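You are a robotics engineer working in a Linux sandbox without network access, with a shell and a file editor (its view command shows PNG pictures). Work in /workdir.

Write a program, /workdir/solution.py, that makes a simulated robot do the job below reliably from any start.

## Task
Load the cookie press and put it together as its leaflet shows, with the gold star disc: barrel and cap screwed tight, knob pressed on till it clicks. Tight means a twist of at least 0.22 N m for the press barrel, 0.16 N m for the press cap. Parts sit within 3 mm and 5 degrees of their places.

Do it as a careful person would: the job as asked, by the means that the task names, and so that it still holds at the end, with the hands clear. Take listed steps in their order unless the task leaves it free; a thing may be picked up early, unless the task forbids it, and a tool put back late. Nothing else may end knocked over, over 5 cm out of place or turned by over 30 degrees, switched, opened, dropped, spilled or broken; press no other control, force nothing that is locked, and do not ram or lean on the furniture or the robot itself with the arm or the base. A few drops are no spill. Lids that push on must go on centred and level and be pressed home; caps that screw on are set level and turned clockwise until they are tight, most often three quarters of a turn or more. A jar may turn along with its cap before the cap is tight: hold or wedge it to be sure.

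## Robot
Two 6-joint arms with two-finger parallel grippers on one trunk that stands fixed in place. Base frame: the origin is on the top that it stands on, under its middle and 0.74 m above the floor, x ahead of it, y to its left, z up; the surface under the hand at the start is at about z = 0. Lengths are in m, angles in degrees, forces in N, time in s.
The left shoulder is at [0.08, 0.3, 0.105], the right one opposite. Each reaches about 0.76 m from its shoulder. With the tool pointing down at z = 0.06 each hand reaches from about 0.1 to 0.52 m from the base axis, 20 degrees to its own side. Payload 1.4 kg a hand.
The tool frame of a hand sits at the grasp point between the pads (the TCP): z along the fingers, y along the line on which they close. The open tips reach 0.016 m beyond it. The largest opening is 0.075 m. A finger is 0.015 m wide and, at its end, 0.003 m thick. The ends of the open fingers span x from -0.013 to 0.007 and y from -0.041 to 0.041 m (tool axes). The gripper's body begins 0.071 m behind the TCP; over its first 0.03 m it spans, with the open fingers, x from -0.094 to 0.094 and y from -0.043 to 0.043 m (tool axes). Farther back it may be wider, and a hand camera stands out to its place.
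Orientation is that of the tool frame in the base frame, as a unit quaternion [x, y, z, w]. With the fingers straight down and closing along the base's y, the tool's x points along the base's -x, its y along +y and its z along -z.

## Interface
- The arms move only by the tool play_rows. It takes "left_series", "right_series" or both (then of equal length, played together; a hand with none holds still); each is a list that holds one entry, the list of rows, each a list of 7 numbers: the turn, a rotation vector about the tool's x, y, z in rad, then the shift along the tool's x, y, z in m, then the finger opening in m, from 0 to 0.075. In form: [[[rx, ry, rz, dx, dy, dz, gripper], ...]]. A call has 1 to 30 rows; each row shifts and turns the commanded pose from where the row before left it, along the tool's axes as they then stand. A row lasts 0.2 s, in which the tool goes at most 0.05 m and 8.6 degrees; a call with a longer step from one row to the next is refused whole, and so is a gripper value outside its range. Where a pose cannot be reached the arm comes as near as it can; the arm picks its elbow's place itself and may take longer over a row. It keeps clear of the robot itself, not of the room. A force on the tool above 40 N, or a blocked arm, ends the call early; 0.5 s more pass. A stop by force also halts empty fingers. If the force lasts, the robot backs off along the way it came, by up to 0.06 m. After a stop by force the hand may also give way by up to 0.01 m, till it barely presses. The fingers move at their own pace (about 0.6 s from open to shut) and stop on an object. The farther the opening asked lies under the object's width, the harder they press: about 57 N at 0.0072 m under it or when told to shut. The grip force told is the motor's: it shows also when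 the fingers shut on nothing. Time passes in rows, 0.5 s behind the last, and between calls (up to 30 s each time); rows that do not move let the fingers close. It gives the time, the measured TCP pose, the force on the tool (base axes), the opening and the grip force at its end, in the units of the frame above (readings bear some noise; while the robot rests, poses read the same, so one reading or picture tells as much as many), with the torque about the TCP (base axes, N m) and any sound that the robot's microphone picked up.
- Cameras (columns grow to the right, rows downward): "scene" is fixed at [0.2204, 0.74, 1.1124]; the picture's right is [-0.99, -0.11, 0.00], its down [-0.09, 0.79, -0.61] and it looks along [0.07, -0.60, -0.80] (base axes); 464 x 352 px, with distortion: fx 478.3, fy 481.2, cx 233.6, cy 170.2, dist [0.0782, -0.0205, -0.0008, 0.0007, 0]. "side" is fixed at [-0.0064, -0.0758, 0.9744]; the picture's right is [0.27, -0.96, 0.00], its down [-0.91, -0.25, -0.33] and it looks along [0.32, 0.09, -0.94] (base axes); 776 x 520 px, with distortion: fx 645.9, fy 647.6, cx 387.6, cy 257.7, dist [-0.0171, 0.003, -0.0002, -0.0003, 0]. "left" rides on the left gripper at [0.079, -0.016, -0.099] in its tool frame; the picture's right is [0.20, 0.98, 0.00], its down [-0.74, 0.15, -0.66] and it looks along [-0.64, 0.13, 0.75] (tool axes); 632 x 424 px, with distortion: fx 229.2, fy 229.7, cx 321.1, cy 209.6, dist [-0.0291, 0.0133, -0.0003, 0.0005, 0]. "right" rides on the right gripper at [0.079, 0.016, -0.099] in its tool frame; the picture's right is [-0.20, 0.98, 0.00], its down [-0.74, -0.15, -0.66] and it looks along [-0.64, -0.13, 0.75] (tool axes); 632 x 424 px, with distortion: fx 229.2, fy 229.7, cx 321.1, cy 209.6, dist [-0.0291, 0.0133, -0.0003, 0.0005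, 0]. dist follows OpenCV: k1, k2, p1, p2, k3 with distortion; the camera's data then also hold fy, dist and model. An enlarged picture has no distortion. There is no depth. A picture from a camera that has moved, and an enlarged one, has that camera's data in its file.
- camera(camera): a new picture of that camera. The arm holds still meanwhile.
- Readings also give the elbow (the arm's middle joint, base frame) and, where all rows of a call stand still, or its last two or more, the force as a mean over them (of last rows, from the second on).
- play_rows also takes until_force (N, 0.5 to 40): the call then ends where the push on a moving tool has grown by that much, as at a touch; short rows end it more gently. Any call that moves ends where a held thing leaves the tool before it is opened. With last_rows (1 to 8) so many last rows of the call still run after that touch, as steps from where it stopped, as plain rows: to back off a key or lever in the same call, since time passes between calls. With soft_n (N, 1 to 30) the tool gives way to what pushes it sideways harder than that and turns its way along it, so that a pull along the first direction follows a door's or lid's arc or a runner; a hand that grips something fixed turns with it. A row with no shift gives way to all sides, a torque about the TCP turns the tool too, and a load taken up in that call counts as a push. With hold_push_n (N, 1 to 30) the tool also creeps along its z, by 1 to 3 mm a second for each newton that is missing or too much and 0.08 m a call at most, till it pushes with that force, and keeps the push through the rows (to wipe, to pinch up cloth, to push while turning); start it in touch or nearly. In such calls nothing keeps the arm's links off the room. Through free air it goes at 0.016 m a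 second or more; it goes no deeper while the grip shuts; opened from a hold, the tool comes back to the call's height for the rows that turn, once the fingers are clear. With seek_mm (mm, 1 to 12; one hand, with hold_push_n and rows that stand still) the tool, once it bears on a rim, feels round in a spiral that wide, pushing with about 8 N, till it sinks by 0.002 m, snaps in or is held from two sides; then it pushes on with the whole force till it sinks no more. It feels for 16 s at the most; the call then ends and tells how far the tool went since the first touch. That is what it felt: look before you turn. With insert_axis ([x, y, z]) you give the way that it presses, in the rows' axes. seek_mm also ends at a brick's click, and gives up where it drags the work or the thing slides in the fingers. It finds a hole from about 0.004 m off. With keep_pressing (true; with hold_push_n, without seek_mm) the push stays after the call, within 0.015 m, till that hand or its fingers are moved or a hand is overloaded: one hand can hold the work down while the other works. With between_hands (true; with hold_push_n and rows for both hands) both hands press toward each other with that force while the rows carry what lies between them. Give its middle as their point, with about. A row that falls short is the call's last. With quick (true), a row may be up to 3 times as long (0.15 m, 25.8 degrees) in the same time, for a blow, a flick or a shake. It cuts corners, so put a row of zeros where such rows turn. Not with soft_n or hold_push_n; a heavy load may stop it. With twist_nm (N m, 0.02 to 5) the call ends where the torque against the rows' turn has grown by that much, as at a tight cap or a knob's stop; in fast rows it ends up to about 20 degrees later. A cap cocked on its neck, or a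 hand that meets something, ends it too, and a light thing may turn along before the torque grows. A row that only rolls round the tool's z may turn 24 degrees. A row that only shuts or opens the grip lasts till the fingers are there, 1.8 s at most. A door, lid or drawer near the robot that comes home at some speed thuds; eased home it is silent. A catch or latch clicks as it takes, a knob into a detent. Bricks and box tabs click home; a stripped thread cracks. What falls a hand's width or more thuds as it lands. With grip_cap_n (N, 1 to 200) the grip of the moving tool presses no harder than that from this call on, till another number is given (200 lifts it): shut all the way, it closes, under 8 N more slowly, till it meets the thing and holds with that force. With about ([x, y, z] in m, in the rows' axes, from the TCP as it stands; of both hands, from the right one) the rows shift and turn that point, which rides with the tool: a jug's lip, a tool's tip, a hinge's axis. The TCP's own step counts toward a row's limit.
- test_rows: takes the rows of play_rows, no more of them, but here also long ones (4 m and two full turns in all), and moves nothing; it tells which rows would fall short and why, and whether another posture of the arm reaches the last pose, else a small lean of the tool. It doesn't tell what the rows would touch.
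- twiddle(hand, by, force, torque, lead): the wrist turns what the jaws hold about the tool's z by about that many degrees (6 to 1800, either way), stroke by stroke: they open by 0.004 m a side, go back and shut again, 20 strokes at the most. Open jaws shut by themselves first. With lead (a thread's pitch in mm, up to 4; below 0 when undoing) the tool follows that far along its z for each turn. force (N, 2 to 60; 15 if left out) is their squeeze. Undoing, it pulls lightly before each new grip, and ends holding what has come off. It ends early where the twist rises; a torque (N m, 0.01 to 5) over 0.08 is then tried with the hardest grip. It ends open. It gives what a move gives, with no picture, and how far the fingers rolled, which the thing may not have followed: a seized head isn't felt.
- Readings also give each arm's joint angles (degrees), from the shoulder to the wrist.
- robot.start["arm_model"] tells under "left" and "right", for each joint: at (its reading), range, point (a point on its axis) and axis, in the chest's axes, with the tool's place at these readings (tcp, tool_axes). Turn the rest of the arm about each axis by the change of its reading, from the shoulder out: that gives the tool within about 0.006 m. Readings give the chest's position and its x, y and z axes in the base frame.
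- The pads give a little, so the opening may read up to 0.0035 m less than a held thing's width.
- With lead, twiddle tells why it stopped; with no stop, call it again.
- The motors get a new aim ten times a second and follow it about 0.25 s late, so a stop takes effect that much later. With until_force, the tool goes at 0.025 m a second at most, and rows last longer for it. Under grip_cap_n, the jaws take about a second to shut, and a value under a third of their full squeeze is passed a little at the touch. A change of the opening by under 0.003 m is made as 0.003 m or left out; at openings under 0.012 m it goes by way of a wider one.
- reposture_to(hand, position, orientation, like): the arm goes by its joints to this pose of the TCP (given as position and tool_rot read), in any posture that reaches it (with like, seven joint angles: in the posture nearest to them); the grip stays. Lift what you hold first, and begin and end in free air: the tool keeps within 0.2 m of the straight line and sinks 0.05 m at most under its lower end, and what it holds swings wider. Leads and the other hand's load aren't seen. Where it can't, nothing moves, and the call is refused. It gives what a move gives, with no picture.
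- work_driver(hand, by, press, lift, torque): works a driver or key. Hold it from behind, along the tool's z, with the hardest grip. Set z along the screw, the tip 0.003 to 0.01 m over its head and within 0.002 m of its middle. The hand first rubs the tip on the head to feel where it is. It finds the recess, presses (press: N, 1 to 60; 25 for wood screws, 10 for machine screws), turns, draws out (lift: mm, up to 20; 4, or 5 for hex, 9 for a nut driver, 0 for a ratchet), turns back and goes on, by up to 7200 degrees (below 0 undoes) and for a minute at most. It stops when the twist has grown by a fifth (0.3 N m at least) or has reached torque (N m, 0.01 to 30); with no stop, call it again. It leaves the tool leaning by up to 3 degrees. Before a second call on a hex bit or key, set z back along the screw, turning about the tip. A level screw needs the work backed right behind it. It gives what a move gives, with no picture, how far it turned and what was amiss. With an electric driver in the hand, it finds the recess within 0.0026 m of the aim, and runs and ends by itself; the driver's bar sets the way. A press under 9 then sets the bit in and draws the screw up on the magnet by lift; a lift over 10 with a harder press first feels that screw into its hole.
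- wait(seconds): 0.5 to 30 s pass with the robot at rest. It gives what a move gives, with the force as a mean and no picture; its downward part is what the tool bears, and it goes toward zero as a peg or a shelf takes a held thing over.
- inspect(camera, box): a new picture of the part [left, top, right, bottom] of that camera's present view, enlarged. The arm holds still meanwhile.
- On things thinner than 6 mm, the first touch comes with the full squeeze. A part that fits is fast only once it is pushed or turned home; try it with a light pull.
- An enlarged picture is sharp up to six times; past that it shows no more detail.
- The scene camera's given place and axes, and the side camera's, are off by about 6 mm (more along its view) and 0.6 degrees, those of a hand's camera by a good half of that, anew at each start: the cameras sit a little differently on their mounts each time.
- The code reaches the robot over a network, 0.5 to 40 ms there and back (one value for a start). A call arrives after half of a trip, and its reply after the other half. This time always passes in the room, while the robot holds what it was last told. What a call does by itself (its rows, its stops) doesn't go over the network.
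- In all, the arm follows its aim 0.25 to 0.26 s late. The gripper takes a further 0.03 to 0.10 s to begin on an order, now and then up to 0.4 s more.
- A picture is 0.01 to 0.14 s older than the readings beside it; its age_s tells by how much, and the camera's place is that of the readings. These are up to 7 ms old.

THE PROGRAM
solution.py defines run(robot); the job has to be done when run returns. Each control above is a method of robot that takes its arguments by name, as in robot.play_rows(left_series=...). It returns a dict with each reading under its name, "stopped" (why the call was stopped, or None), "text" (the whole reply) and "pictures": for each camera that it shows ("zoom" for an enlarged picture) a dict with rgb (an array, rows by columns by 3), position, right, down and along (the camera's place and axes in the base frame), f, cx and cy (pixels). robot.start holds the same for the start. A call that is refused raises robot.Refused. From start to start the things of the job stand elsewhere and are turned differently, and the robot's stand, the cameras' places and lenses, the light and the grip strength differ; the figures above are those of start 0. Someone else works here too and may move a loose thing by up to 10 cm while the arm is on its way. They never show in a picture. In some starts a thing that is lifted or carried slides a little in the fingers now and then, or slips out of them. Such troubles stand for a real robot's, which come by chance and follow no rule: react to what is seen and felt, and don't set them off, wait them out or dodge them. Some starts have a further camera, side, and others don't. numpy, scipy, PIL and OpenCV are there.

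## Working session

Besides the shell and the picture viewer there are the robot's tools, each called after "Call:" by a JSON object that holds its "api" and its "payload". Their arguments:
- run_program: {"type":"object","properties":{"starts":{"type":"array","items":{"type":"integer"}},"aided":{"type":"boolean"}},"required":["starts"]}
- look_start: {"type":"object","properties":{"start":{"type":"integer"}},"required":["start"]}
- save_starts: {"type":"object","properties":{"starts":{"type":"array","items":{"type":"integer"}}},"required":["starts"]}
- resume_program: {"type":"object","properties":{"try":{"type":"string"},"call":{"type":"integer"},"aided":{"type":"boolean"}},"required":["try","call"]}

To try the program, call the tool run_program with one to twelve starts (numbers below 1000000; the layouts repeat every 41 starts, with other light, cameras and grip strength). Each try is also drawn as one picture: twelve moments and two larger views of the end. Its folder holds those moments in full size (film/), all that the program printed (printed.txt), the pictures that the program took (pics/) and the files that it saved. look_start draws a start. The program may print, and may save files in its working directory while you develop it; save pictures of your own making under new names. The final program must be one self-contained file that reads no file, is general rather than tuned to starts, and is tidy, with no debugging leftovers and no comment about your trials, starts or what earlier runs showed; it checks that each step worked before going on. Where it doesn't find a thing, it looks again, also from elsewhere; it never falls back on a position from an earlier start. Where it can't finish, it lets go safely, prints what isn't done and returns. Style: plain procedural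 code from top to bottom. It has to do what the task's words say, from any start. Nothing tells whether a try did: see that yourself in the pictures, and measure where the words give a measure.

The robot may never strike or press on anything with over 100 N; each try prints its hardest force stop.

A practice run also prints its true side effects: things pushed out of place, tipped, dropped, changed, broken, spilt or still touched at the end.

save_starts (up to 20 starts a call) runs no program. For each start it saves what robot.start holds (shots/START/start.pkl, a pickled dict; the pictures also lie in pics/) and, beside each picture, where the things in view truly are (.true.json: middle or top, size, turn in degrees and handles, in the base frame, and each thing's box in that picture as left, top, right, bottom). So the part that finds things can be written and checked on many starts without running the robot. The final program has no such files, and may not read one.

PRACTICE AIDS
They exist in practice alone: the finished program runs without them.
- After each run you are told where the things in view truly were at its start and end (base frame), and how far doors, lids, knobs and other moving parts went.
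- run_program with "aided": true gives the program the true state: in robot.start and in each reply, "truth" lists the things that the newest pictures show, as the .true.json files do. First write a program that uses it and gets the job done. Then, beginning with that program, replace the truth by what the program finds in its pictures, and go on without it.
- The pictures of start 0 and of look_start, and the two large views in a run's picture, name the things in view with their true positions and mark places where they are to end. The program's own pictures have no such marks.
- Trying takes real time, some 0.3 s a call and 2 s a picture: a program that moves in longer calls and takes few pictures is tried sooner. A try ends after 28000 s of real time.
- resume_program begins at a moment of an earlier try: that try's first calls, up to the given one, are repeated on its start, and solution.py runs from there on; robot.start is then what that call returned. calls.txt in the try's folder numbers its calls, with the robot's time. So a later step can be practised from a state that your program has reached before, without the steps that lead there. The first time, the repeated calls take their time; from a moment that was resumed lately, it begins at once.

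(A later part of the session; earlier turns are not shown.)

```bash
cd /workdir && cat src/c_find.py src/d_plan.py
```

```text
# ---------------------------------------------------------------- finding things

# A paint is log(red / green), log(blue / green) and log(green), each beyond that of the table's
# wood, followed by how much each may vary.
TEAL = (-0.8, 0.28, 0.05, 0.3, 0.1, 0.5)
MIRROR = (0.0, 0.0, 0.0, 9.0, 9.0, 9.0)
PAPER = (-0.16, 0.22, 0.2, 0.04, 0.06, 0.5)
# For each part: its paint, the height and radius of the painted piece, and the tilts it may rest at.
LOOKS = {
    "cap": (TEAL, 12, 28, (0, 0, 0, 15, 180)),
    "gold disc": ((0.05, -0.7, 0.1, 0.15, 0.25, 0.5), 3, 23, (0, 0, 0, 15)),
    "foot": (MIRROR, 20, 40, (0,)),
    "collar": ((0.35, -0.25, -0.05, 0.12, 0.17, 0.4), 9, 13, (0, 0, 25, 90)),
    "pink dough": ((0.24, 0.33, -0.05, 0.07, 0.08, 0.4), 15, 20, (0, 0, 23, 90)),
    "brown dough": ((0.17, 0.09, -0.7, 0.06, 0.06, 0.3), 15, 20, (0, 0, 23, 90)),
    "cream dough": ((-0.11, 0.03, 0.45, 0.08, 0.06, 0.28), 22, 19, (0, 0, 23, 90)),
    "barrel": ((-0.6, 0.26, -0.1, 0.22, 0.1, 0.5), 17, 16, (92, 92, 92, 84, 99, 0, 180)),
    "knob": (TEAL, 20, 18, (0, 0, 20, 62, 94, 160, 180)),
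    "plunger": ((-0.16, 0.24, 0.3, 0.04, 0.06, 0.35), 9, 20, (0, 0, 20, 20, 95, 103)),
    "black disc": ((-0.14, 0.26, -0.9, 0.06, 0.09, 0.5), 3, 23, (0,)),
    "silver disc": ((-0.16, 0.24, 0.16, 0.04, 0.06, 0.45), 3, 23, (0,)),
}
# Heights at which parts stand upright until they are moved: on the table, on pegs, on the board.
STANDS_AT = {"foot": 0, "gold disc": 18, "silver disc": 18, "black disc": 18, "cap": 10, "collar": 10}
PALE = ("cream dough", "plunger")  # hard to tell from the dough board by paint
CELL = 3.0
TABLE = np.stack(np.meshgrid(np.arange(0, 640, CELL), np.arange(-680, 560, CELL), [20.0], indexing="ij"), -1)[:, :, 0]


def colour_logs(picture):
    if "logs" not in picture:
        picture["logs"] = np.log(cv2.GaussianBlur(picture["rgb"], (0, 0), 0.8) + 4)
    return np.moveaxis(picture["logs"], -1, 0)


def overview(hand):
    """A picture of the camera's whole view; it also tells the colour of the table's wood."""
    picture = take_picture(hand)
    pixels = project(picture, TABLE[20:-25].reshape(-1, 3))
    column, row = np.rint(pixels[pixel_values(picture["open"], pixels, 0) > 0]).astype(int).T
    if len(row) > 500:
        red, green, blue = colour_logs(picture)[:, row, column]
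        arms[hand]["wood"].append(np.median([red - green, blue - green, green], axis=1))
    return picture


def likeness(picture, paint):
    """How well each pixel matches a paint; an overexposed channel may be brighter than it reads."""
    reddish, bluish, level = paint[:3] + np.median(arms[picture["hand"]]["wood"], axis=0)
    red, green, blue = colour_logs(picture)
    green = np.where(green > np.log(252), np.maximum(green, blue - bluish), green)
    red = np.where(red > np.log(252), np.maximum(red, green + reddish), red)
    misses = np.stack([red - green - reddish, blue - green - bluish, green - level], axis=-1) / paint[3:]
    return np.float32(np.exp(-0.5 * (misses ** 2).sum(axis=-1)) * picture["open"])


def peaks(scores, least, count):
    """The places on the table with the highest scores in their neighbourhoods."""
    tops = (scores == cv2.dilate(scores, np.ones((9, 9)))) & (scores > least)
    return list(TABLE[tops][np.argsort(-scores[tops])[:count]])


def outline_ratings(picture, shape, height, cells):
    """How well a shape's outline shows, if it stands with this height in line with cells of the table."""
    eye, ratings = origin(picture["eye"]), np.zeros(cells.shape)
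    if cells.any():
        rays = TABLE[cells] - eye
        poses = shift(eye + rays * (height + 3 - eye[2]) / rays[:, 2:] - height * Z)
        ratings[cells] = rate_poses(picture, shape, poses, 2.0, round(extent(shape)[2] / 3.5))
    return ratings


def likely_spots(picture, name, shape):
    """Where a patch of a part's paint and size shows or, if its paint tells little, its outline."""
    paint, height, radius, tilts = LOOKS[name]
    pixels = np.float32(project(picture, TABLE))
    in_view = (norm(TABLE - origin(picture["eye"]), axis=-1) < 520) & (pixel_values(picture["open"], pixels, 0) > 0)
    if name == "foot":
        return peaks(outline_ratings(picture, shape, height, in_view), 0.58 if len(shape) == 1 else 0.47, 2)
    from_above = cv2.remap(likeness(picture, paint), pixels, None, cv2.INTER_LINEAR)
    patch, ground = (cv2.GaussianBlur(from_above, (0, 0), share * radius / CELL) for share in (0.6, 1.3))
    spots = peaks((patch - 0.8 * ground) * in_view, 0.02, 6)
    if name in PALE:
        spots += peaks(outline_ratings(picture, shape, height, in_view & (patch > 0.15)), 0.4, 3)
    return spots


def resting_poses(picture, name, spot, count):
    """Random poses in which a part could lie with its painted piece in line with this spot."""
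    paint, height, radius, tilts = LOOKS[name]
    random = job["random"]
    poses = (spin(Z, random.uniform(0, 360, count)) @ spin(Y, random.choice(tilts, count))
             @ spin(random.normal(0, 2, (count, 3))) @ shift(-height * Z))
    level = random.uniform(-3, 20 if "disc" in name else 12, count) - lowest_point(name, poses)
    ray = spot + random.normal(0, 2 + RADIUS[name] / 8, (count, 3)) * [1, 1, 0] - origin(picture["eye"])
    return shift(origin(picture["eye"]) + ray * ((level - origin(picture["eye"])[2]) / ray[:, 2])[:, None]) @ poses


def has_paint(picture, name, pose):
    """How much of the part's painted piece shows its paint."""
    paint, height, radius, tilts = LOOKS[name]
    points, directions, visible = contour(alone(name), *map(float, facing(pose, picture["eye"])[1:]), 3)
    points = points[abs(points[:, 2] - height) < (6 if name == "barrel" else 23)] - height * Z
    points = np.vstack([share * points for share in (0.6, 0.75, 0.9)]) + height * Z
    pixels = project(picture, apply(facing(pose, picture["eye"])[0], points))
    return np.percentile(pixel_values(likeness(picture, paint), pixels, 0), 75)


def is_taken(name, pose):
    """Whether another part is known to lie there."""
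    middle = origin(pose, LOOKS[name][1])
    return any(norm(origin(there, LOOKS[other][1]) - middle) < 0.7 * max(RADIUS[name], RADIUS[other]) + 8
               for other, there in places.items()
               if other != name and not (name == "foot" and other in job["stack"]))


def look_closely(hand, shape, guesses, spread):
    """Fit a shape in an enlarged picture: its pose and rating."""
    low, high, radius = extent(shape)
    guesses = guesses.reshape(-1, 4, 4)
    middles = origin(guesses, (low + high) / 2)
    size = np.hypot(radius, (high - low) / 2) + np.median(norm(middles - middles[0], axis=1))
    picture = close_up(hand, middles[0], size + 2 * spread[0] + 4)
    return (guesses[0], 0.0) if picture is None else fit_shape(picture, shape, guesses, spread)


def detect(picture, name):
    """Look for a part anywhere in an overview: the poses that bear a close look, with ratings."""
    shape = alone(name) + (("barrel", 24),) * (name == "foot" and "barrel" in job["stack"])
    candidates, found = [], []
    for spot in likely_spots(picture, name, shape):
        poses = resting_poses(picture, name, spot, 2000 if LENGTH[name] > 50 else 600)
        ratings = rate_poses(picture, shape, poses, 1.5, round(RADIUS[name] / 4))
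        best = np.argsort(-ratings)[:30]
        shiny = name in ("foot", "barrel")
        if ratings[best[0]] > (0.36 if shiny else 0.5) and has_paint(picture, name, poses[best[0]]) > 0.2:
            candidates.append((ratings[best[0]], poses[best]))
    for _, guesses in sorted(candidates, key=lambda candidate: -candidate[0])[:3]:
        if any(norm(origin(pose, 10) - origin(guesses[0], 10)) < 8 for pose, rating in found):
            continue
        pose, rating = look_closely(picture["hand"], shape, guesses, (3, 6))
        odd_tilt = min(abs(angle_between(axis_of(pose), Z) - tilt) for tilt in LOOKS[name][3])
        rating -= 0.004 * odd_tilt
        if rating > 0.5 and has_paint(picture, name, pose) > 0.3:
            found.append((pose, rating))
    return found


def is_resting(name, pose):
    """Whether a part with this pose would lie on the table, a board or a peg."""
    return -7 < lowest_point(name, pose) < (25 if "disc" in name else 17)


def find_leaflet(pictures):
    """Place the leaflet: its z runs up the face from the middle of the lower edge, x into it."""
    half = LEAFLET_WIDTH / 2
    across = np.linspace(12 - half, half - 12, 21)
    on = np.array([(0, y, z) for y in across for z in (6, 30, 55)]
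                  + [(0, y, z) for y in across[[0, -1]] for z in range(10, 70, 6)])
    off = np.array([(0, y, z) for y in across for z in (-8, -20)]
                   + [(0, y, z) for y in (-half - 20, -half - 8, half + 8, half + 20) for z in range(5, 65, 6)])
    maps = [np.where(picture["open"] > 0, cv2.dilate(likeness(picture, PAPER), np.ones((3, 3))), np.nan)
            for picture in pictures]
    guesses = job["random"].uniform((340, -320, -8), (640, 220, 8), (2500, 3))
    for spread in (10, 5, 3, 0):
        poses = shift(guesses * [1, 1, 0]) @ spin(Z, guesses[:, 2]) @ spin(Y, LEAFLET_LEAN)
        ratings = 0
        for picture, paper in zip(pictures, maps):
            for points, sign in ((on, 1), (off, -1)):
                values = pixel_values(paper, project(picture, apply(poses, points)), np.nan)
                ratings = ratings + sign * np.nansum(values - 0.3, axis=1) / len(points)
        best = np.argsort(-ratings)[:20]
        guesses = np.repeat(guesses[best], 25, axis=0)
        guesses += job["random"].normal(0, spread, guesses.shape) * [1, 1, 0.2]
    if ratings[best[0]] > 0.25:
        job["leaflet"] = poses[best[0]]


def find_board(pictures, names):
    """Place the board that carries these parts by its upper edges."""
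    carried = np.array([origin(places[name]) for name in names if name in places])
    if len(carried):
        shares = np.linspace(-0.9, 0.9, 10)
        outline = BOARD * np.array([(s, side, 1) for side in (-1, 1) for s in shares]
                                   + [(side, s, 1) for side in (-1, 1) for s in shares])
        directions = np.repeat([X, Y], 20, axis=0)
        guesses = job["random"].uniform((-70, -70, -7), (70, 70, 7), (3000, 3)) + carried.mean(axis=0) * [1, 1, 0]
        for spread in (4, 2, 1, 0):
            poses = shift(guesses * [1, 1, 0]) @ spin(Z, guesses[:, 2])
            ratings = sum(np.nansum(edge_support(picture, apply(poses, outline), directions, 1.5 + spread / 2) - 0.3, axis=1)
                          for picture in pictures)
            best = np.argsort(-ratings)[:20]
            guesses = np.repeat(guesses[best], 20, axis=0)
            guesses += job["random"].normal(0, spread, guesses.shape) * [1, 1, 0.4]
        job["boards"].append(poses[best[0]])


def without_leaflet(picture):
    """A copy of an overview in which the leaflet, with its drawings of the parts, is hidden."""
    picture = dict(picture, open=picture["open"].copy())
    if job["leaflet"] is not None:
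        face = apply(job["leaflet"], np.array([(0, y, z) for y in np.linspace(-0.5, 0.5, 15) * LEAFLET_WIDTH
                                               for z in np.linspace(15, LEAFLET_LENGTH, 8)]))
        face = face[apply(inv(picture["eye"]), face)[:, 2] > 30]
        if len(face):
            cover(picture, face)
    return picture


def sighted_poses(errors):
    """All sightings in the base frame, if the arms have these errors."""
    hands, names, joints, poses, ratings = (np.array(column) for column in zip(*job["sightings"]))
    ranges = norm(origin(poses) - origin(MOUNT["left"]) * [1, 0, 1], axis=1)
    for hand, error in zip(HANDS, errors):
        mine = hands == hand
        if mine.any():
            poses[mine] = true_links(hand, joints[mine], error)[3] @ poses[mine]
    return names, poses, ratings, (ranges / 220) ** 2


def calibration_misfit(deviations):
    """How far the sightings disagree with each other and with the heights that parts stand at."""
    names, poses, ratings, noise = sighted_poses(USUAL_ERROR + ERROR_SPREAD * deviations.reshape(2, -1))
    misfit, shares = [], []
    for name in set(names) & set(STANDS_AT):
        mine, blur = poses[names == name], noise[names == name, None]
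        one, other = np.triu_indices(len(mine), 1)
        alone_misfit = np.c_[origin(mine)[:, 2] - STANDS_AT[name], 100 * axis_of(mine)[:, :2]] / blur
        misfit += [alone_misfit, origin(mine[one] - mine[other], LENGTH[name]) / np.hypot(blur[one], blur[other])]
        shares += [1] * len(mine) + [2 / len(mine)] * len(one)
    misfit = np.vstack(misfit)
    size = (misfit ** 2).sum(axis=1) + 1e-9
    softened = misfit * np.sqrt(np.array(shares) * 9 * np.log1p(size / 9) / size)[:, None]
    return np.r_[softened.ravel(), deviations]


def calibrate_arms():
    """Fit both arms' errors to all sightings so far."""
    if any(sighting[1] in STANDS_AT for sighting in job["sightings"]):
        deviations = np.ravel([(arms[hand]["error"] - USUAL_ERROR) / ERROR_SPREAD for hand in HANDS])
        deviations = least_squares(calibration_misfit, deviations, max_nfev=25, ftol=1e-4).x
        for hand, row in zip(HANDS, deviations.reshape(2, -1)):
            arms[hand]["error"] = USUAL_ERROR + ERROR_SPREAD * row


def place_sighted_parts():
    """Give each part the pose that most of its sightings agree on; how many do, for each part."""
    places.clear()
    counts = dict.fromkeys(LOOKS, 0)
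    if job["sightings"]:
        names, poses, ratings, noise = sighted_poses([arms[hand]["error"] for hand in HANDS])
        for name in LOOKS:
            mine = [k for k in np.flatnonzero(names == name)
                    if is_resting(name, poses[k]) and not is_taken(name, poses[k])]
            if mine:
                ends = origin(poses[mine], LENGTH[name] / 2 if "dough" in name else LENGTH[name])
                agree = norm(ends[:, None] - ends, axis=2) < 12
                votes = agree @ (ratings[mine] - 0.45) + 0.1 * (ratings[mine] - 0.1 * noise[mine])
                places[name], counts[name] = poses[mine][votes.argmax()], agree[votes.argmax()].sum()
    return counts


def note_sightings(picture, names):
    hand = picture["hand"]
    for name in names:
        for pose, rating in detect(picture, name):
            job["sightings"].append((hand, name, arms[hand]["joints"], inv(tool_pose(hand)) @ pose, rating))


def survey_view(hand, overviews):
    """Take in one view: refine the arms' errors, the leaflet's place and those of the parts."""
    overviews.append(dict(overview(hand), joints=arms[hand]["joints"]))
    if job["leaflet"] is None:
        find_leaflet(overviews[-1:])
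    note_sightings(without_leaflet(overviews[-1]), STANDS_AT)
    calibrate_arms()
    for picture in overviews:
        picture["eye"] = true_links(picture["hand"], picture["joints"])[3] @ arms[picture["hand"]]["mount"]
    find_leaflet(overviews)
    counts = place_sighted_parts()
    note_sightings(without_leaflet(overviews[-1]), [name for name in LOOKS if name not in STANDS_AT and counts[name] < 3])
    place_sighted_parts()


# ---------------------------------------------------------------- keeping clear

# Balls that enclose a link, with some room to spare: x, y, z and radius in the link's frame.
UPPER_BALLS = np.array([(0, 0, z, 45) for z in (0, 70, 140, 205, 264)])
FORE_BALLS = np.array([(-45, 0, 50, 50), (-35, 0, 120, 42), (-18, 0, 190, 42), (0, 0, 252, 50)])
WRIST_BALLS = np.array([(0, 0, 74, 48), (-45, 0, 74, 42), (-80, 0, 74, 42)])
PALM_BALLS = np.array([(-44, 0, -135, 42), (-44, 0, -100, 42), (20, 0, -112, 22), (48, 0, -112, 22)]
                      + [(x, y, -74, 24) for x in (-80, -44, -8) for y in (-30, 0, 30)])
FINGER_BALLS = np.array([(5, 1.5, 13.5, 2.5), (-5, 1.5, 13.5, 2.5), (4, 2.5, 4, 4), (-12, 2.5, 2, 4),
                         (2, 4, -10, 6.5), (-14, 4, -12, 6.5), (-27, 4, -12, 6.5), (-2, 10, -28, 11),
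                         (-22, 10, -30, 11), (-41, 10, -30, 11), (-5, 14, -48, 15), (-33, 14, -50, 15),
                         (-60, 14, -48, 15), (-84, 14, -58, 15)])
STAND_BALLS = np.array([(60, 300, z, 62) for z in (60, 110)]
                       + [(-10, 0, z, 52) for z in (30, 75)] + [(-50, 0, z, 55) for z in range(120, 500, 80)])
BASE_PLATE = np.array([(24, 200, -50), (94, 400, 53)])  # two corners of the space over the left one
BOARD = np.array([125.0, 85.0, 10.0])
WALL = 690.0
LEAFLET_WIDTH, LEAFLET_LENGTH, LEAFLET_LEAN = 420.0, 300.0, 28.0


def arm_balls(hand, joints, gap):
    """Centres and radii of the balls about an arm, from the shoulder out to what it holds."""
    upper, fore, wrist, tool = true_links(hand, joints)
    fingers = FINGER_BALLS + [0, gap / 2, 0, 0]
    on_tool = [PALM_BALLS, [(*origin(MOUNT[hand]), 36)], fingers, fingers * [1, -1, 1, 1]]
    if arms[hand]["held"]:
        name, grasp = arms[hand]["held"]
        heights = np.linspace(8, LENGTH[name] - 8, int(LENGTH[name] / 25) + 1)
        on_tool.append([(*origin(grasp, height), RADIUS[name] + 2) for height in heights])
    groups = ((upper, UPPER_BALLS), (fore, FORE_BALLS), (wrist, WRIST_BALLS), (tool, np.vstack(on_tool)))
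    return (np.concatenate([apply(link, balls[:, :3]) for link, balls in groups], axis=-2),
            np.concatenate([balls[:, 3] for link, balls in groups]))


@lru_cache(maxsize=None)
def distances_around(name):
    """The distance from a part, holes left out, as a map over height and radius in mm."""
    inside = np.zeros((330, 140), np.uint8)
    cv2.fillPoly(inside, [np.int32(16 * (np.array(SECTIONS[name])[:, :2] + [0, 110]))], 1, shift=4)
    inside = np.maximum.accumulate(inside[:, ::-1], axis=1)[:, ::-1]
    return cv2.distanceTransform(np.uint8(inside == 0), cv2.DIST_L2, 5)


def box_distance(pose, low, high, points):
    local = apply(inv(pose), points)
    outside = np.maximum(low - local, local - high)
    return norm(np.maximum(outside, 0), axis=-1) + np.minimum(outside.max(axis=-1), 0)


def ball_distance(centres, radii, points):
    return (cdist(points.reshape(-1, 3), centres) - radii).min(axis=1).reshape(points.shape[:-1])


def room_at(points):
    """The distance from these points to the things on the table."""
    room = WALL - points[..., 0]
    for name, pose in places.items():
        local = apply(inv(pose), points)
        row = np.clip(local[..., 2] + 110.5, 0, 329).astype(int)
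        column = np.clip(np.hypot(local[..., 0], local[..., 1]) + 0.5, 0, 139).astype(int)
        room = np.minimum(room, distances_around(name)[row, column])
    for pose in job["boards"]:
        room = np.minimum(room, box_distance(pose, -BOARD - 3, BOARD + [3, 3, 0], points))
    if job["leaflet"] is not None:
        half = LEAFLET_WIDTH / 2 + 6
        room = np.minimum(room, box_distance(job["leaflet"], (0, -half, -300), (300, half, LEAFLET_LENGTH + 6), points))
    return room


def room_around(hand, joints, gap):
    """The distance from each ball of this arm to anything else, for one posture or many."""
    centres, radii = arm_balls(hand, joints, gap)
    room = np.minimum(centres[..., 2], room_at(centres))
    upper, fore = len(UPPER_BALLS), len(UPPER_BALLS) + len(FORE_BALLS)
    other = other_hand(hand)
    outer, other_arm = centres[..., upper:, :], arm_balls(other, arms[other]["post"], arms[other]["gap"])
    mirrored = outer * [1, 0, 1] + abs(outer) * Y
    body = np.minimum(ball_distance(STAND_BALLS[:, :3], STAND_BALLS[:, 3], mirrored),
                      box_distance(np.eye(4), *BASE_PLATE, mirrored) - 9)
    body += np.maximum(radii[upper:] - 22, 0)  # the body's own outline has room to spare for these
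    room[..., upper:] = np.minimum.reduce([room[..., upper:], body, ball_distance(*other_arm, outer)])
    own = norm(centres[..., fore:, None, :] - centres[..., None, :upper - 1, :], axis=-1) - radii[:upper - 1]
    room[..., fore:] = np.minimum(room[..., fore:], own.min(axis=-1))
    return room - radii


def clearance(hand, joints, gap):
    return room_around(hand, joints, gap).min(axis=-1)


# ---------------------------------------------------------------- moving

# Postures of the right arm; the left arm's are their mirror images.
PARKED = (-30, -5, 92, 83, 0, 0)
VIEWS = [(41, -17, 106, 79, -11, 42), (52, 11, 69, 81, -10, 69), (45, 6, 92, 56, -35, 100),
         (61, -9, 112, 83, 44, -79), (35, -20, 116, 79, 45, -96), (7, -7, 110, 83, 40, -99)]
FURTHER_VIEWS = []
BLOCKED = 2.5  # a joint that trails its command by more than this has met something
JOINT_WEIGHTS = np.array([1.0, 1.0, 0.8, 0.5, 0.5, 0.3])


def other_hand(hand):
    return HANDS[1 - HANDS.index(hand)]


def posture(hand, joints):
    return np.array(joints, float) * (1 if hand == "right" else np.array([-1, 1, 1, 1, -1, -1]))


def joint_distance(one, other):
    return norm((one - other) * JOINT_WEIGHTS, axis=-1)


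def find_path(hand, goal):
    """Postures that lead to the goal clear of everything, or None."""
    start, gap = arms[hand]["joints"], arms[hand]["gap"]
    start_room, goal_room = clearance(hand, np.array([start, goal]), gap) - 1.5
    random = job["random"]
    nodes = start + random.uniform(-0.1, 1.1, (400, 1)).clip(0, 1) * (goal - start)
    nodes += random.normal(size=(400, 6)) * random.uniform(0.2, 1.5, (400, 1)) * [15, 15, 18, 22, 22, 25]
    nodes = nodes[joint_room(nodes) > 3]
    nodes = np.vstack([start, goal, nodes[clearance(hand, nodes, gap) > 18][:90]])
    lengths = joint_distance(nodes[:, None], nodes) + 5
    checked = set()
    for _ in range(300):
        before = dijkstra(lengths, indices=1, return_predecessors=True)[1]
        if before[0] < 0:
            break
        route = [0]
        while route[-1] != 1:
            route.append(before[route[-1]])
        for one, other in set(zip(route, route[1:])) - checked:
            line = np.linspace(nodes[one], nodes[other], int(lengths[one, other] / 1.2))
            needed = np.minimum(start_room + joint_distance(line, start), goal_room + joint_distance(line, goal))
            if np.any(clearance(hand, line, gap) < np.minimum(needed, 14)):
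                lengths[one, other] = lengths[other, one] = 0
                break
            checked.add((one, other))
        else:
            return list(nodes[route[1:]])
    return None


def miss(hand, goal):
    """By how many mm and degrees the tool reads off this posture."""
    move = inv(links(hand, arms[hand]["joints"])[3]) @ links(hand, goal)[3]
    return norm(origin(move)), norm(turn_of(move))


def settle(hand, goal, tolerance):
    """The joints stick short of their command, so lead it a little beyond what is missing."""
    for _ in range(6):
        distance, angle = miss(hand, goal)
        if distance < tolerance and angle < max(tolerance, 1) or strain(hand) > BLOCKED:
            break
        drive(hand, [arms[hand]["command"] + 0.7 * (goal - arms[hand]["joints"])], 10)


def travel(hand, goal):
    """Go to a posture by a free way, with the other arm at its post."""
    other = other_hand(hand)
    if job["busy"] == other:
        travel(other, arms[other]["post"])
    job["busy"] = hand
    for _ in range(4):
        path = find_path(hand, goal)
        if path:
            stopped = drive(hand, path, 20 if arms[hand]["held"] else 30)
            if stopped and stopped != "out of reach":
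                raise Trouble(f"the {hand} arm was stopped on its way: {stopped}")
            if strain(hand) < BLOCKED:
                zero_strain(hand)
            settle(hand, goal, 3)
            if miss(hand, goal)[0] < 8:
                return
            relax(hand)
    raise Trouble(f"the {hand} arm finds no way")


def straight_path(hand, goal):
    """Postures that take the tool in a straight line to this true pose."""
    start = tool_pose(hand)
    move = inv(start) @ goal
    shares = np.linspace(0, 1, int(max(norm(origin(move)) / 10, norm(turn_of(move)) / 6)) + 2)[1:]
    path = joints_for(hand, start @ shift(shares[:, None] * origin(move)) @ spin(turn_of(move), shares))
    if joint_room(path).min() < -1:
        raise Trouble(f"the {hand} arm can't reach that far")
    return path


def slide(hand, goal, tolerance=1.5, step=12):
    """Move the tool straight to a true pose."""
    path = straight_path(hand, goal)
    stopped = drive(hand, path, step)
    if not stopped:
        settle(hand, path[-1], tolerance)
    if (stopped or strain(hand) > BLOCKED) and miss(hand, path[-1])[0] > tolerance + 2:
        relax(hand)
        raise Trouble(f"the {hand} hand did not get there: {stopped or 'it met something'}")


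def survey():
    """Look over the table with both hands' cameras."""
    for hand in HANDS:
        slide(hand, shift([-25, 0, 20]) @ tool_pose(hand) @ spin(Y, -10), 5)
        drive(hand, [posture(hand, PARKED)], 30)
    overviews = []
    for hand in HANDS:
        calibrate_mount(hand)
        for view in VIEWS:
            travel(hand, posture(hand, view))
            survey_view(hand, overviews)
    find_board(overviews, ("cap", "collar"))
    find_board(overviews, ("gold disc", "silver disc", "black disc"))


def begin(robot):
    job.update(robot=robot, random=np.random.default_rng(1), leaflet=None, boards=[], sightings=[], busy=None,
               stack={"foot": 0.0}, failures=0, free=HANDS)
    places.clear()
    for hand in HANDS:
        arms[hand] = {"error": USUAL_ERROR, "mount": MOUNT[hand], "opening": 75.0, "held": None,
                      "wood": [], "post": posture(hand, PARKED)}
    take_readings(robot.start)
    for hand in HANDS:
        arms[hand]["command"] = arms[hand]["joints"]
```

```bash
cd /workdir && cat src/e_act.py src/x_dev.py src/y_run.py mk.sh
```

```text
# ---------------------------------------------------------------- picking up and putting down

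# For each part: the heights at which it may be gripped, its width there, and the squeeze in N.
GRIPS = {
    "gold disc": ((8.5, 10), 45.6, 20),
    "barrel": ((92, 80, 68), 47.3, 60),
    "brown dough": ((20, 22, 15), 39, 20),
    "cream dough": ((20, 22, 15), 39, 20),
    "pink dough": ((20, 22, 15), 39, 20),
    "plunger": ((58, 48, 32), 11, 30),
    "cap": ((12, 14, 4), 56.9, 60),
    "collar": ((12, 14), 26, 20),
    "knob": ((20, 22, 24, 17), 38, 50),
}
SOFT = ("brown dough", "cream dough", "pink dough")  # these are squashed by 4 mm and no more
EITHER_WAY_UP = (*SOFT, "gold disc", "collar")
PAD = 8.0          # from the tool's origin to the middle of the pads
NARROWER = 8.0     # in a tight place the fingers open this much less
STAND_OFF = 45.0   # how far back the hand stands to look before and after it grips
ROLLS = np.arange(0.0, 360.0, 10.0)
# With a positive lean the camera sees past the held part's side, down to where it is to go.
FITTING_LEANS = np.array([10, 17, 24, 31, 38, 45])
ALL_LEANS = np.r_[-66, -59, -52, -45, -38, -30, -20, -10, 0, FITTING_LEANS, 52, 60, 68]
SIDEWAYS_LEANS = np.outer([-1, 1], [75, 90, 105, 120, 128, 134, 139, 144, 150]).ravel()


def opening_for(name):
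    return min(75.0, GRIPS[name][1] + 18)


def grasp_poses(height, leans, cant=0):
    """The tool in a part's frame, with the pads at this height and leaning about their line."""
    return shift(height * Z) @ spin(X, cant) @ spin(Y, 180.0 - leans) @ shift(-PAD * Z)


def posture_costs(hand, stages, gap, overlap=0):
    """What it costs to pass through these tool poses, listed stage by stage; infinite if it can't."""
    joints = joints_for(hand, np.array(stages))
    slack = np.minimum(joint_room(joints), np.nan_to_num(joints[..., 2]) - 30).min(axis=0)
    costs = np.full(slack.shape, np.inf)
    usable = slack > 4
    if usable.any():
        joints = joints[:, usable]
        room = room_around(hand, joints, gap).min(axis=0)
        awkward = ((joints[0] - [0, 20, 90, 55, 0, 0]) / [120, 70, 90, 110, 70, 130]) ** 2
        costs[usable] = np.where(room.min(axis=-1) > -overlap, np.exp(-room / 6).sum(axis=-1) / 2
                                 + 8 / slack[usable] + awkward.sum(axis=-1), np.inf)
    return costs


def plan_grasp(name, goal_stages, goal_costs, leans, overlap=0):
    """The best hand, pose and grasp for taking a part to one of these goals, or None.
    In a tight place the hand may use up some of its spare room, and take the knob at a slant."""
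    poses = [shift(max(-lowest_point(name, places[name]), 0) * Z) @ places[name]]
    if name in EITHER_WAY_UP:
        poses.append(poses[0] @ shift(LENGTH[name] * Z) @ spin(X, 180))
        poses = [pose for pose in poses if axis_of(pose)[2] > -0.5]
    poses = np.concatenate([pose @ spin(Z, ROLLS) for pose in poses])
    cants = (0, -14, 14) if overlap and name == "knob" else (0,)
    best, plan = np.inf, None
    for hand, (rank, height), cant in product(job["free"], enumerate(GRIPS[name][0]), cants):
        grasps = grasp_poses(height, leans, cant)
        tools = poses @ grasps[:, None]
        stages = [tools, tools @ shift(-STAND_OFF * Z), shift(STAND_OFF * Z) @ tools]
        picks = posture_costs(hand, stages, opening_for(name) - NARROWER * (overlap > 0), overlap)
        picks += 6 * tools[..., 2, 1] ** 2 + job["failures"] * job["random"].uniform(0, 1.5, picks.shape)
        possible = np.isfinite(picks).any(axis=1)
        if possible.any():
            grasps, picks = grasps[possible], picks[possible]
            stages = [goals @ grasps[:, None] for goals in goal_stages]
            puts = posture_costs(hand, [*stages, stages[0] @ shift(-STAND_OFF * Z)], opening_for(name))
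            puts += goal_costs + 6 * stages[0][..., 2, 1] ** 2
            costs = picks.min(axis=1) + puts.min(axis=1) + rank
            costs += ((leans[possible].clip(-70, 70) - 22) / 40) ** 2
            k = costs.argmin()
            if costs[k] < best:
                best, plan = costs[k], (hand, poses[picks[k].argmin()], grasps[k])
    print("  plan", name, plan and (plan[0], joints_for(plan[0], plan[1] @ plan[2]).round().tolist(), round(atan(plan[2][0, 2], -plan[2][2, 2])), round(origin(plan[2], PAD)[2])), round(best, 1), overlap)  # DEV
    return plan


def nearest_like(pose, reference):
    """The same pose of a round part, rolled about its axis to be as near the reference as can be."""
    return shift(origin(pose)) @ swing(axis_of(reference), axis_of(pose)) @ shift(-origin(reference)) @ reference


def search(name):
    """Find a part again: from where the busy hand is, then from the views over the table."""
    last = origin(places.get(name, tool_pose(job["busy"]))) * [1, 1, 0]
    if name != "foot":
        places.pop(name, None)
    views = [(hand, posture(hand, view)) for hand in job["free"] for view in VIEWS + FURTHER_VIEWS]
    eyes = [true_links(hand, joints)[3] @ MOUNT[hand] @ spin(X, 20) for hand, joints in views]
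    order = np.argsort([angle_between(axis_of(eye), last - origin(eye)) + norm(last - origin(eye)) / 8
                        for eye in eyes])
    best, best_rating = None, 0.0
    for hand, joints in [(job["busy"], None)] + [views[k] for k in order]:
        if joints is not None:
            if clearance(hand, joints, arms[hand]["gap"]) < 15:
                continue
            travel(hand, joints)
        for pose, rating in detect(without_leaflet(overview(hand)), name):
            if rating > best_rating and is_resting(name, pose) and not is_taken(name, pose):
                best, best_rating = pose, rating
        if best_rating > 0.62:
            break
    if best is None:
        raise Trouble(f"the {name} is nowhere to be seen")
    places[name] = best
    print("  found", name, origin(best), axis_of(best), round(best_rating, 2))  # DEV


def look_at_held(hand, spread):
    """Measure how the part sits in the fingers; it is trouble if it no longer does."""
    name, grasp = arms[hand]["held"]
    tool, width = tool_pose(hand), GRIPS[name][1]
    if abs(arms[hand]["gap"] + 1.5 - width) < 4.5:
        picture = close_up(hand, origin(tool @ grasp, LENGTH[name] / 2), np.hypot(RADIUS[name], LENGTH[name] / 2) + 10)
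        if name in SOFT:
            picture["eye"] = tool @ np.diag([1, width / (arms[hand]["gap"] + 0.7), 1, 1]) @ inv(tool) @ picture["eye"]
        for distance, angle in (spread, (5, 12)):
            pose, rating = fit_shape(picture, alone(name), tool @ grasp, (distance, angle))
            if rating < 0.55 or norm(origin(inv(tool) @ pose) - origin(grasp)) > 1: print("  held", name, round(rating, 2), origin(inv(tool) @ pose), axis_of(inv(tool) @ pose), "was", origin(grasp), "gap %.1f" % arms[hand]["gap"])  # DEV
            if rating > 0.5:
                arms[hand]["held"] = name, nearest_like(inv(tool) @ pose, grasp)
                return held_pose(hand)
    raise Trouble(f"the {name} is not in the fingers")


def held_pose(hand):
    return tool_pose(hand) @ arms[hand]["held"][1]


def grip(hand, name):
    set_fingers(hand, GRIPS[name][1] - 4 if name in SOFT else 0, GRIPS[name][2])
    arms[hand]["held"] = name, inv(tool_pose(hand)) @ places.pop(name)


def take(name, hand, pose, grasp):
    """Grip a part as planned; False if it is no longer where the plan had it."""
    travel(hand, joints_for(hand, pose @ grasp @ shift(-STAND_OFF * Z)))
    is_tight = clearance(hand, joints_for(hand, pose @ grasp), opening_for(name)) < -0.2
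    set_fingers(hand, opening_for(name) - NARROWER * is_tight)
    for spread, distance in (((4, 6), 24), ((2, 3), 0)):
        seen, rating = look_closely(hand, alone(name), pose, spread)
        print("  see", name, round(rating, 2), origin(seen) - origin(pose), round(angle_between(axis_of(seen), axis_of(pose)), 1))  # DEV
        if rating < 0.48:
            draw_back(hand, 25)
            search(name)
            return False
        places[name] = seen = nearest_like(seen, pose)
        if norm(origin(seen) - origin(pose)) > 12 or angle_between(axis_of(seen), axis_of(pose)) > 12:
            return False
        pose = seen
        slide(hand, pose @ grasp @ shift(-distance * Z), 1.0 + distance / 24, 6)
    grip(hand, name)
    return True


def lift(hand):
    slide(hand, shift(STAND_OFF * Z) @ tool_pose(hand), 5)
    look_at_held(hand, (2, 5))


def draw_back(hand, distance=STAND_OFF):
    slide(hand, tool_pose(hand) @ shift(-distance * Z), 5)
    zero_strain(hand)


def release(hand):
    name = arms[hand]["held"][0]
    heights, width, force = GRIPS[name]
    relax(hand)
    places[name], arms[hand]["held"] = held_pose(hand), None
    set_fingers(hand, width + 3, force)
    set_fingers(hand, opening_for(name))
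    if name in SOFT and arms[hand]["gap"] < width + 4:  # the tips have caught inside the barrel
        set_fingers(hand, width - 4, force)
        slide(hand, shift(6 * Z) @ tool_pose(hand), 2)
        set_fingers(hand, opening_for(name))


def lower(hand, start, depth):
    """Go gently straight down from a pose, by this much or till it bears; how far it got."""
    depths = np.linspace(0, depth, int(depth / 2) + 2)[1:]
    lead = 0.6 * (arms[hand]["command"] - arms[hand]["joints"])  # the share that isn't friction
    for first in range(0, len(depths), 3):
        some = depths[first:first + 3]
        stopped = drive(hand, joints_for(hand, shift(-some[:, None] * Z) @ start) + lead, 3)
        if stopped:
            raise Trouble(f"the {hand} hand was stopped on its way down: {stopped}")
        reached = origin(start)[2] - origin(tool_pose(hand))[2]
        if some[-1] - reached > 6:
            break
    print("  lower %.1f" % depth, origin(tool_pose(hand)) - origin(start), load_at(hand, origin(start)))  # DEV
    return reached


def free_spots(name, near):
    """For each hand, a few places on the bare table with room about them; what it costs to use them."""
    spots = np.array([(x, y, 5.0) for x in range(160, 480, 20) for y in range(-420, 440, 20)])
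    room = room_at(spots) - RADIUS[name]
    way = norm((spots - near)[:, :2], axis=1)
    costs = 6 * np.exp(-room / 25) + way / 300 + 3 * (way < 60) + job["random"].uniform(0, 0.3, len(spots))
    costs += 6 * np.exp(-(norm(spots - origin(places["foot"]), axis=1) / 110) ** 2)
    costs[(room < 12) | (spots[:, 0] < 260) & (abs(abs(spots[:, 1]) - 300) < 120)] = np.inf
    reach = {hand: ((norm(spots - base_of(hand), axis=1) - 320) / 120) ** 2 for hand in HANDS}
    if name == "knob":  # the right hand fits it, while the left arm is at the press
        costs += np.maximum(spots[:, 1] - origin(places["foot"])[1], 0) / 50
        reach["left"] = np.maximum(reach["left"], reach["right"])
    chosen = {}
    for count, hand in enumerate(job["free"], 1):
        own = costs + reach[hand]
        for k in np.argsort(own):
            if len(chosen) < 5 * count and all(norm(spots[k] - spots[other]) > 60 for other in chosen):
                chosen[k] = own[k]
    return spots[list(chosen)] * [1, 1, 0], np.array(list(chosen.values()))


def table_goals(name, pose, upright):
    """Poses for a part on free spots, upright or lying so that it can be stood up next; their costs."""
    spots, costs = free_spots(name, origin(pose))
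    tilts = (0,) if upright else (-92, 92)
    if name == "knob":  # it rights itself from a slant, and can lie on its stem or on its rim
        tilts = (0, -18, 18) if upright else (-64, 64, -101, 101)
    turns = np.concatenate([spin(Z, ROLLS[::2 if tilt else 1]) @ spin(Y, tilt) for tilt in tilts])
    turns = turns @ shift(-LENGTH[name] / 2 * Z)
    goals = shift(spots)[:, None] @ shift(-lowest_point(name, turns)[:, None] * Z) @ turns
    costs = costs[:, None] - 10 * axis_of(turns)[:, 2]
    if not upright:
        grasps = spin(Z, [0, 180]) @ grasp_poses(GRIPS[name][0][0], np.array([-59, 59]))[:, None]
        tools = goals @ grasps.reshape(-1, 1, 1, 4, 4)
        costs = costs + np.min([posture_costs(hand, [tools, tools @ shift(-STAND_OFF * Z)], opening_for(name))
                                for hand in job["free"]], axis=(0, 1)).clip(0, 20)
    return goals.reshape(-1, 4, 4), costs.ravel()


def carry(hand, stages, costs):
    """Bring the held part to the first stage of the best of these goals; the index of that goal."""
    name, grasp = arms[hand]["held"]
    tools = [poses @ inv(grasp) for poses in stages]
    arms[hand]["held"] = None
    costs = costs + posture_costs(hand, [*tools, tools[1] @ shift(-STAND_OFF * Z)], opening_for(name), 4)
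    arms[hand]["held"] = name, grasp
    best = np.argmin(costs + 6 * tools[1][:, 2, 1] ** 2)
    if np.isinf(costs[best]):
        raise Trouble(f"the {hand} hand has no way to set the {name} down")
    travel(hand, joints_for(hand, tools[0][best]))
    return best


def put_down(hand):
    """Set the held part down on a free spot of the table, and see where it has come to rest."""
    name = arms[hand]["held"][0]
    goals, costs = map(np.concatenate, zip(*(table_goals(name, held_pose(hand), upright) for upright in (True, False))))
    goal = goals[carry(hand, [shift(STAND_OFF * Z) @ goals, shift(2 * Z) @ goals], costs)]
    look_at_held(hand, (2, 4))
    start = shift(6 * Z) @ goal @ inv(arms[hand]["held"][1])
    slide(hand, start, 2, 8)
    lower(hand, start, 12)
    release(hand)
    draw_back(hand)
    places[name], rating = look_closely(hand, alone(name), places[name], (4, 10))
    print("  stood", name, round(rating, 2), origin(places[name]), axis_of(places[name]))  # DEV
    if rating < 0.55:
        search(name)


def plan_move(name):
    """A grasp that takes a part to a free spot: upright or, where none can do that, on its side."""
    for overlap in (0, 1, 4, 8, 12):
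        for upright, leans in ((True, ALL_LEANS), (False, SIDEWAYS_LEANS)):
            goals, costs = table_goals(name, places[name], upright)
            plan = plan_grasp(name, [shift(2 * Z) @ goals, shift(STAND_OFF * Z) @ goals], costs, leans, overlap)
            if plan:
                return plan
    raise Trouble(f"no hand can take the {name}")


def stand_up(name):
    hand, pose, grasp = plan_move(name)
    if take(name, hand, pose, grasp):
        lift(hand)
        put_down(hand)


# ---- development only
import pickle, time, traceback
np.set_printoptions(precision=2, suppress=True, linewidth=200)
LOG = {"pics": [], "plays": [], "marks": []}
CALLS = [0]
import builtins
DEVLOG = open('dev.txt', 'w')
def print(*a):
    builtins.print(*a, file=DEVLOG, flush=True)
    if not str(a[0]).startswith((' ', '==')): builtins.print('[%d]' % CALLS[0], *a)
class Spy:
    def __init__(s, r): s.r = r; s.start = r.start; s.Refused = r.Refused
    def __getattr__(s, k):
        f = getattr(s.r, k)
        def g(**kw):
            CALLS[0] += 1; r = f(**kw)
            if k == 'inspect':
                z = r['pictures']['zoom']; h = kw['camera']
                LOG['pics'].append(dict(call=CALLS[0], hand=h, box=kw['box'], q=arms[h]['joints'], gap=arms[h]['gap'], f=z['f'], cx=z['cx'], cy=z['cy'], tag=job.get('tag'), foot=places.get('foot'), held=arms[h]['held'], by=[f.name for f in traceback.extract_stack()[-7:-1]]))
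            else:
                LOG['plays'].append((CALLS[0], k, kw, {a: b for a, b in r.items() if a != 'pictures'}))
                if r.get('stopped') or r.get('heard') or 'short' in r.get('text', '') and k != 'test_rows': print('  [%d] %s | %s' % (CALLS[0], r.get('stopped'), notes(r)))
            return r
        return g
def mark(tag):
    job['tag'] = tag
    st = pickle.dumps(({k: v for k, v in job.items() if k not in ('robot', 'reply')}, arms, places))
    LOG['marks'].append((CALLS[0], tag, st)); print('== call', CALLS[0], tag, 'cpu %.0f' % time.process_time())
def dump(): pickle.dump(LOG, open('log.pkl', 'wb'))
def restore(robot, run, tag):
    L = pickle.load(open('/workdir/runs/%s/log.pkl' % run, 'rb')); c, _, st = [m for m in L['marks'] if m[1] == tag][-1]
    j, a, p = pickle.loads(st); begin(Spy(robot)); job.update(j); [arms[h].update(a[h]) for h in HANDS]; places.update(p); job['stack'] = dict(job['stack']); CALLS[0] = c; take_readings(robot.start)
def show(hand, tag=''):
    r = job['reply']; T = tool_pose(hand)
    print('   ', tag, 'tcp', origin(T).round(1), 'Fz', r[hand + '_ft_force'][2], 'Mz', r[hand + '_wrist_torque'][2], 'load', load_at(hand, origin(T, PAD)), notes(r))
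def peek(point, half=22, cam='scene'):
    p = job['robot'].r.start['pictures'].get(cam) if 'pictures' in job['robot'].r.start else None
    c = dict(scene=([220.4, 740, 1112.4], [-0.99, -0.11, 0], [-0.09, 0.79, -0.61], [0.07, -0.6, -0.8], 479, 233.6, 170.2), side=([-6.4, -75.8, 974.4], [.27, -.96, 0], [-.91, -.25, -.33], [.32, .09, -.94], 646, 387.6, 257.7))[cam]
    d = np.array(point) - c[0]; z = d @ c[3]; u, v = c[5] + c[4] * (d @ c[1]) / z, c[6] + c[4] * (d @ c[2]) / z
    CALLS[0] += 1; z = job['robot'].r.inspect(camera=cam, box=[int(u - 1.4 * half), int(v - half), int(u + 1.4 * half), int(v + half)])['pictures']['zoom']
    cv2.imwrite('peek%04d.png' % CALLS[0], z['rgb'][:, :, ::-1])
def notes(r): return ' / '.join(l for l in r['text'].split('\n') if not l.startswith(('time:', 'left_', 'right_', 'chest')) and 'joints allow' not in l)[:260]
real_run = run
def run(robot):
    try: real_run(Spy(robot))
    except Exception: print(traceback.format_exc()[-700:])
    mark('end'); dump()
cat src/[a-w]_*.py src/x_dev.py ${1:-src/y_run.py} > solution.py; python3 -m py_compile solution.py
```

```bash
cd /workdir && ls runs | tail -30 && sed -i 's/for z in np.arange(-7,3.1,0.5)\])/for z in (np.arange(-7,3.1,0.5) if shape[-1][1]>148 else np.arange(-2,2.1,0.5))])/' t38.py && timeout 550 python3 t38.py cap,collar,knob $(ls runs | grep -E '^04[01]')
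```

```text
032_start0
033_start0
034_start0
035_start0
035_start1
035_start2
036_start1
036_start2
036_start3
036_start5
037_start11
037_start15
037_start19
037_start23
037_start3
037_start7
038_start3
039_start16
040_start11
040_start16
040_start23
040_start3
040_start4
040_start7
041_start11
041_start44
041_start45
041_start57
041_start6
041_start64
040_start16 cap 4 old [0.2 0.8 0.6] new [0.2 0.6 0.5] [0.1 0.1 0.3] r 0.60 abs sd [0.2 0.1 0.2] [0.3 0.3 0.4] 0.68
040_start16 collar 4 old [ 0.1  0.1 -1. ] new [-0.1  0.1 -1.2] [0.2 0.  0.2] r 0.67 abs sd [0.2 0.2 0.1] [0.2 0.2 0.2] 0.77
040_start23 cap 7 old [ 0.3 -0.6  0.5] new [ 0.1 -0.6 -0.7] [0.  0.  1.4] r 0.42 abs sd [0.3 0.4 1.2] [0.4 0.3 0.5] 0.73
040_start23 collar 4 old [ 0.1  0.1 -0.4] new [ 0.   0.1 -0.5] [0.1 0.  0.4] r 0.66 abs sd [0.2 0.3 0.5] [0.3 0.4 0.6] 0.79
040_start3 cap 5 old [ 0.5 -0.2  0.5] new [ 0.3 -0.2 -0.1] [0.1 0.  1.1] r 0.46 abs sd [0.2 0.2 1. ] [0.4 0.2 0.3] 0.74
040_start3 collar 3 old [-0.5  0.6  0.2] new [-0.   0.5  0.6] [0.  0.  0.1] r 0.73 abs sd [0.  0.  0.2] [0.2 0.1 0.1] 0.81
040_start4 cap 4 old [0.  0.2 0.7] new [0.1 0.2 0.8] [0.1 0.  0.2] r 0.59 abs sd [0.4 0.6 0.2] [0.3 0.7 0.2] 0.75
040_start4 collar 5 old [-1.1  0.8 -0.5] new [-0.3  0.7 -0.2] [0.1 0.  0.2] r 0.71 abs sd [0.6 0.4 0.6] [0.6 0.4 0.7] 0.79
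040_start4 knob 10 old [ 0.9 -0.5 -2.7] new [ 0.1 -0.4 -3.4] [0.1 0.5 0.4] r 0.60 abs sd [0.7 0.9 1. ] [0.6 0.8 0.9] 0.61
040_start7 cap 4 old [ 0.3 -0.1  0.3] new [ 0.2 -0.1  0.2] [0.1 0.  0.3] r 0.61 abs sd [0.3 0.3 0.6] [0.3 0.3 0.6] 0.71
040_start7 collar 4 old [ 0.6 -0.5 -0.2] new [ 0.1 -0.4 -0.7] [0.1 0.  0.1] r 0.66 abs sd [0.5 0.6 0.2] [0.5 0.6 0.4] 0.70
040_start7 knob 24 old [ 1.1  0.5 -2.4] new [ 0.   0.5 -4. ] [0.2 0.1 1.2] r 0.57 abs sd [0.6 0.9 1.1] [0.6 0.8 1.2] 0.56
041_start11 cap 4 old [ 0.8 -0.5  0.7] new [ 0.3 -0.4  0.5] [0.1 0.  0.3] r 0.59 abs sd [0.2 0.2 0.3] [0.3 0.2 0.2] 0.68
041_start11 collar 4 old [-0.5  0.9 -0.5] new [-0.1  0.8 -0.1] [0.  0.  0.1] r 0.70 abs sd [0.4 0.2 0.3] [0.4 0.3 0.2] 0.76
041_start11 knob 4 old [ 0.1 -0.7 -1.3] new [ 0.  -0.6 -1.3] [0.2 0.1 0.1] r 0.59 abs sd [0.2 0.6 0.5] [0.3 0.2 0.3] 0.55
041_start44 cap 4 old [-0.1  0.5  0.7] new [-0.1  0.5  0.7] [0. 0. 0.] r 0.66 abs sd [0.3 0.2 0.1] [0.4 0.2 0. ] 0.72
041_start44 collar 6 old [-0.   0.2 -0.1] new [ 0.2  0.1 -0.2] [0.2 0.  0.1] r 0.67 abs sd [0.7 0.5 0.4] [0.6 0.5 0.3] 0.74
041_start44 knob 6 old [-0.2 -0.8 -0.5] new [-0.  -0.8 -0.5] [0.1 0.2 0.4] r 0.60 abs sd [1.  0.7 0.1] [1.  0.6 0.1] 0.65
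041_start45 cap 7 old [0.2 0.5 0.3] new [0.4 0.8 0.5] [0.4 0.1 0.3] r 0.55 abs sd [0.8 0.4 0.4] [1.4 0.6 0.6] 0.75
041_start45 collar 4 old [-0.9  0.4 -0.7] new [-0.4  0.3 -0.5] [0.1 0.  0.1] r 0.67 abs sd [0.3 0.4 0.2] [0.2 0.5 0.3] 0.78
041_start45 knob 9 old [ 0.9  0.1 -1.2] new [ 0.2  0.1 -1.6] [0.1 0.1 0.2] r 0.58 abs sd [0.4 0.5 0.2] [0.4 0.7 0.2] 0.64
041_start57 cap 4 old [ 0.7 -0.7  0.1] new [ 0.3 -0.6 -0. ] [0.1 0.  0.3] r 0.59 abs sd [0.6 0.1 0.2] [0.7 0.2 0.2] 0.70
041_start57 collar 5 old [ 0.2  0.8 -0.1] new [ 0.1  0.7 -0.2] [0.1 0.  0.2] r 0.66 abs sd [0.3 0.4 0.4] [0.3 0.4 0.4] 0.76
041_start57 knob 4 old [ 0.7 -0.6 -1.2] new [ 0.1 -0.5 -1.7] [0.1 0.1 0.2] r 0.59 abs sd [0.3 0.3 0.3] [0.3 0.3 0.3] 0.66
041_start6 cap 6 old [0.1 0.8 0.2] new [-0.   0.7 -0.4] [0.2 0.1 0.8] r 0.50 abs sd [0.3 0.4 0.5] [0.5 0.3 0.3] 0.72
041_start6 collar 4 old [-1.2  0.4 -0.7] new [-0.2  0.4 -0.2] [0.1 0.  0.1] r 0.65 abs sd [0.2 0.2 0.2] [0.2 0.2 0.2] 0.79
041_start6 knob 14 old [ 0.1 -0.1 -1.1] new [ 0.1  0.  -4.3] [0.1 0.5 1.8] r 0.56 abs sd [0.4 1.4 1.4] [0.7 1.7 2.8] 0.60
041_start64 cap 6 old [ 0.5 -0.4  0.3] new [ 0.2 -0.3 -0.8] [0.  0.2 1.1] r 0.45 abs sd [0.2 0.2 1. ] [0.1 0.2 0.2] 0.72
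041_start64 collar 4 old [-0.7 -0.1 -0.4] new [-0.1 -0.   0.2] [0.1 0.  0.3] r 0.70 abs sd [0.3 0.3 0.3] [0.2 0.4 0.3] 0.78
041_start64 knob 4 old [ 1.1 -0.1 -2.3] new [ 0.1 -0.1 -3. ] [0.1 0.3 0.1] r 0.55 abs sd [0.7 0.3 0.5] [0.7 0.3 0.5] 0.54
```

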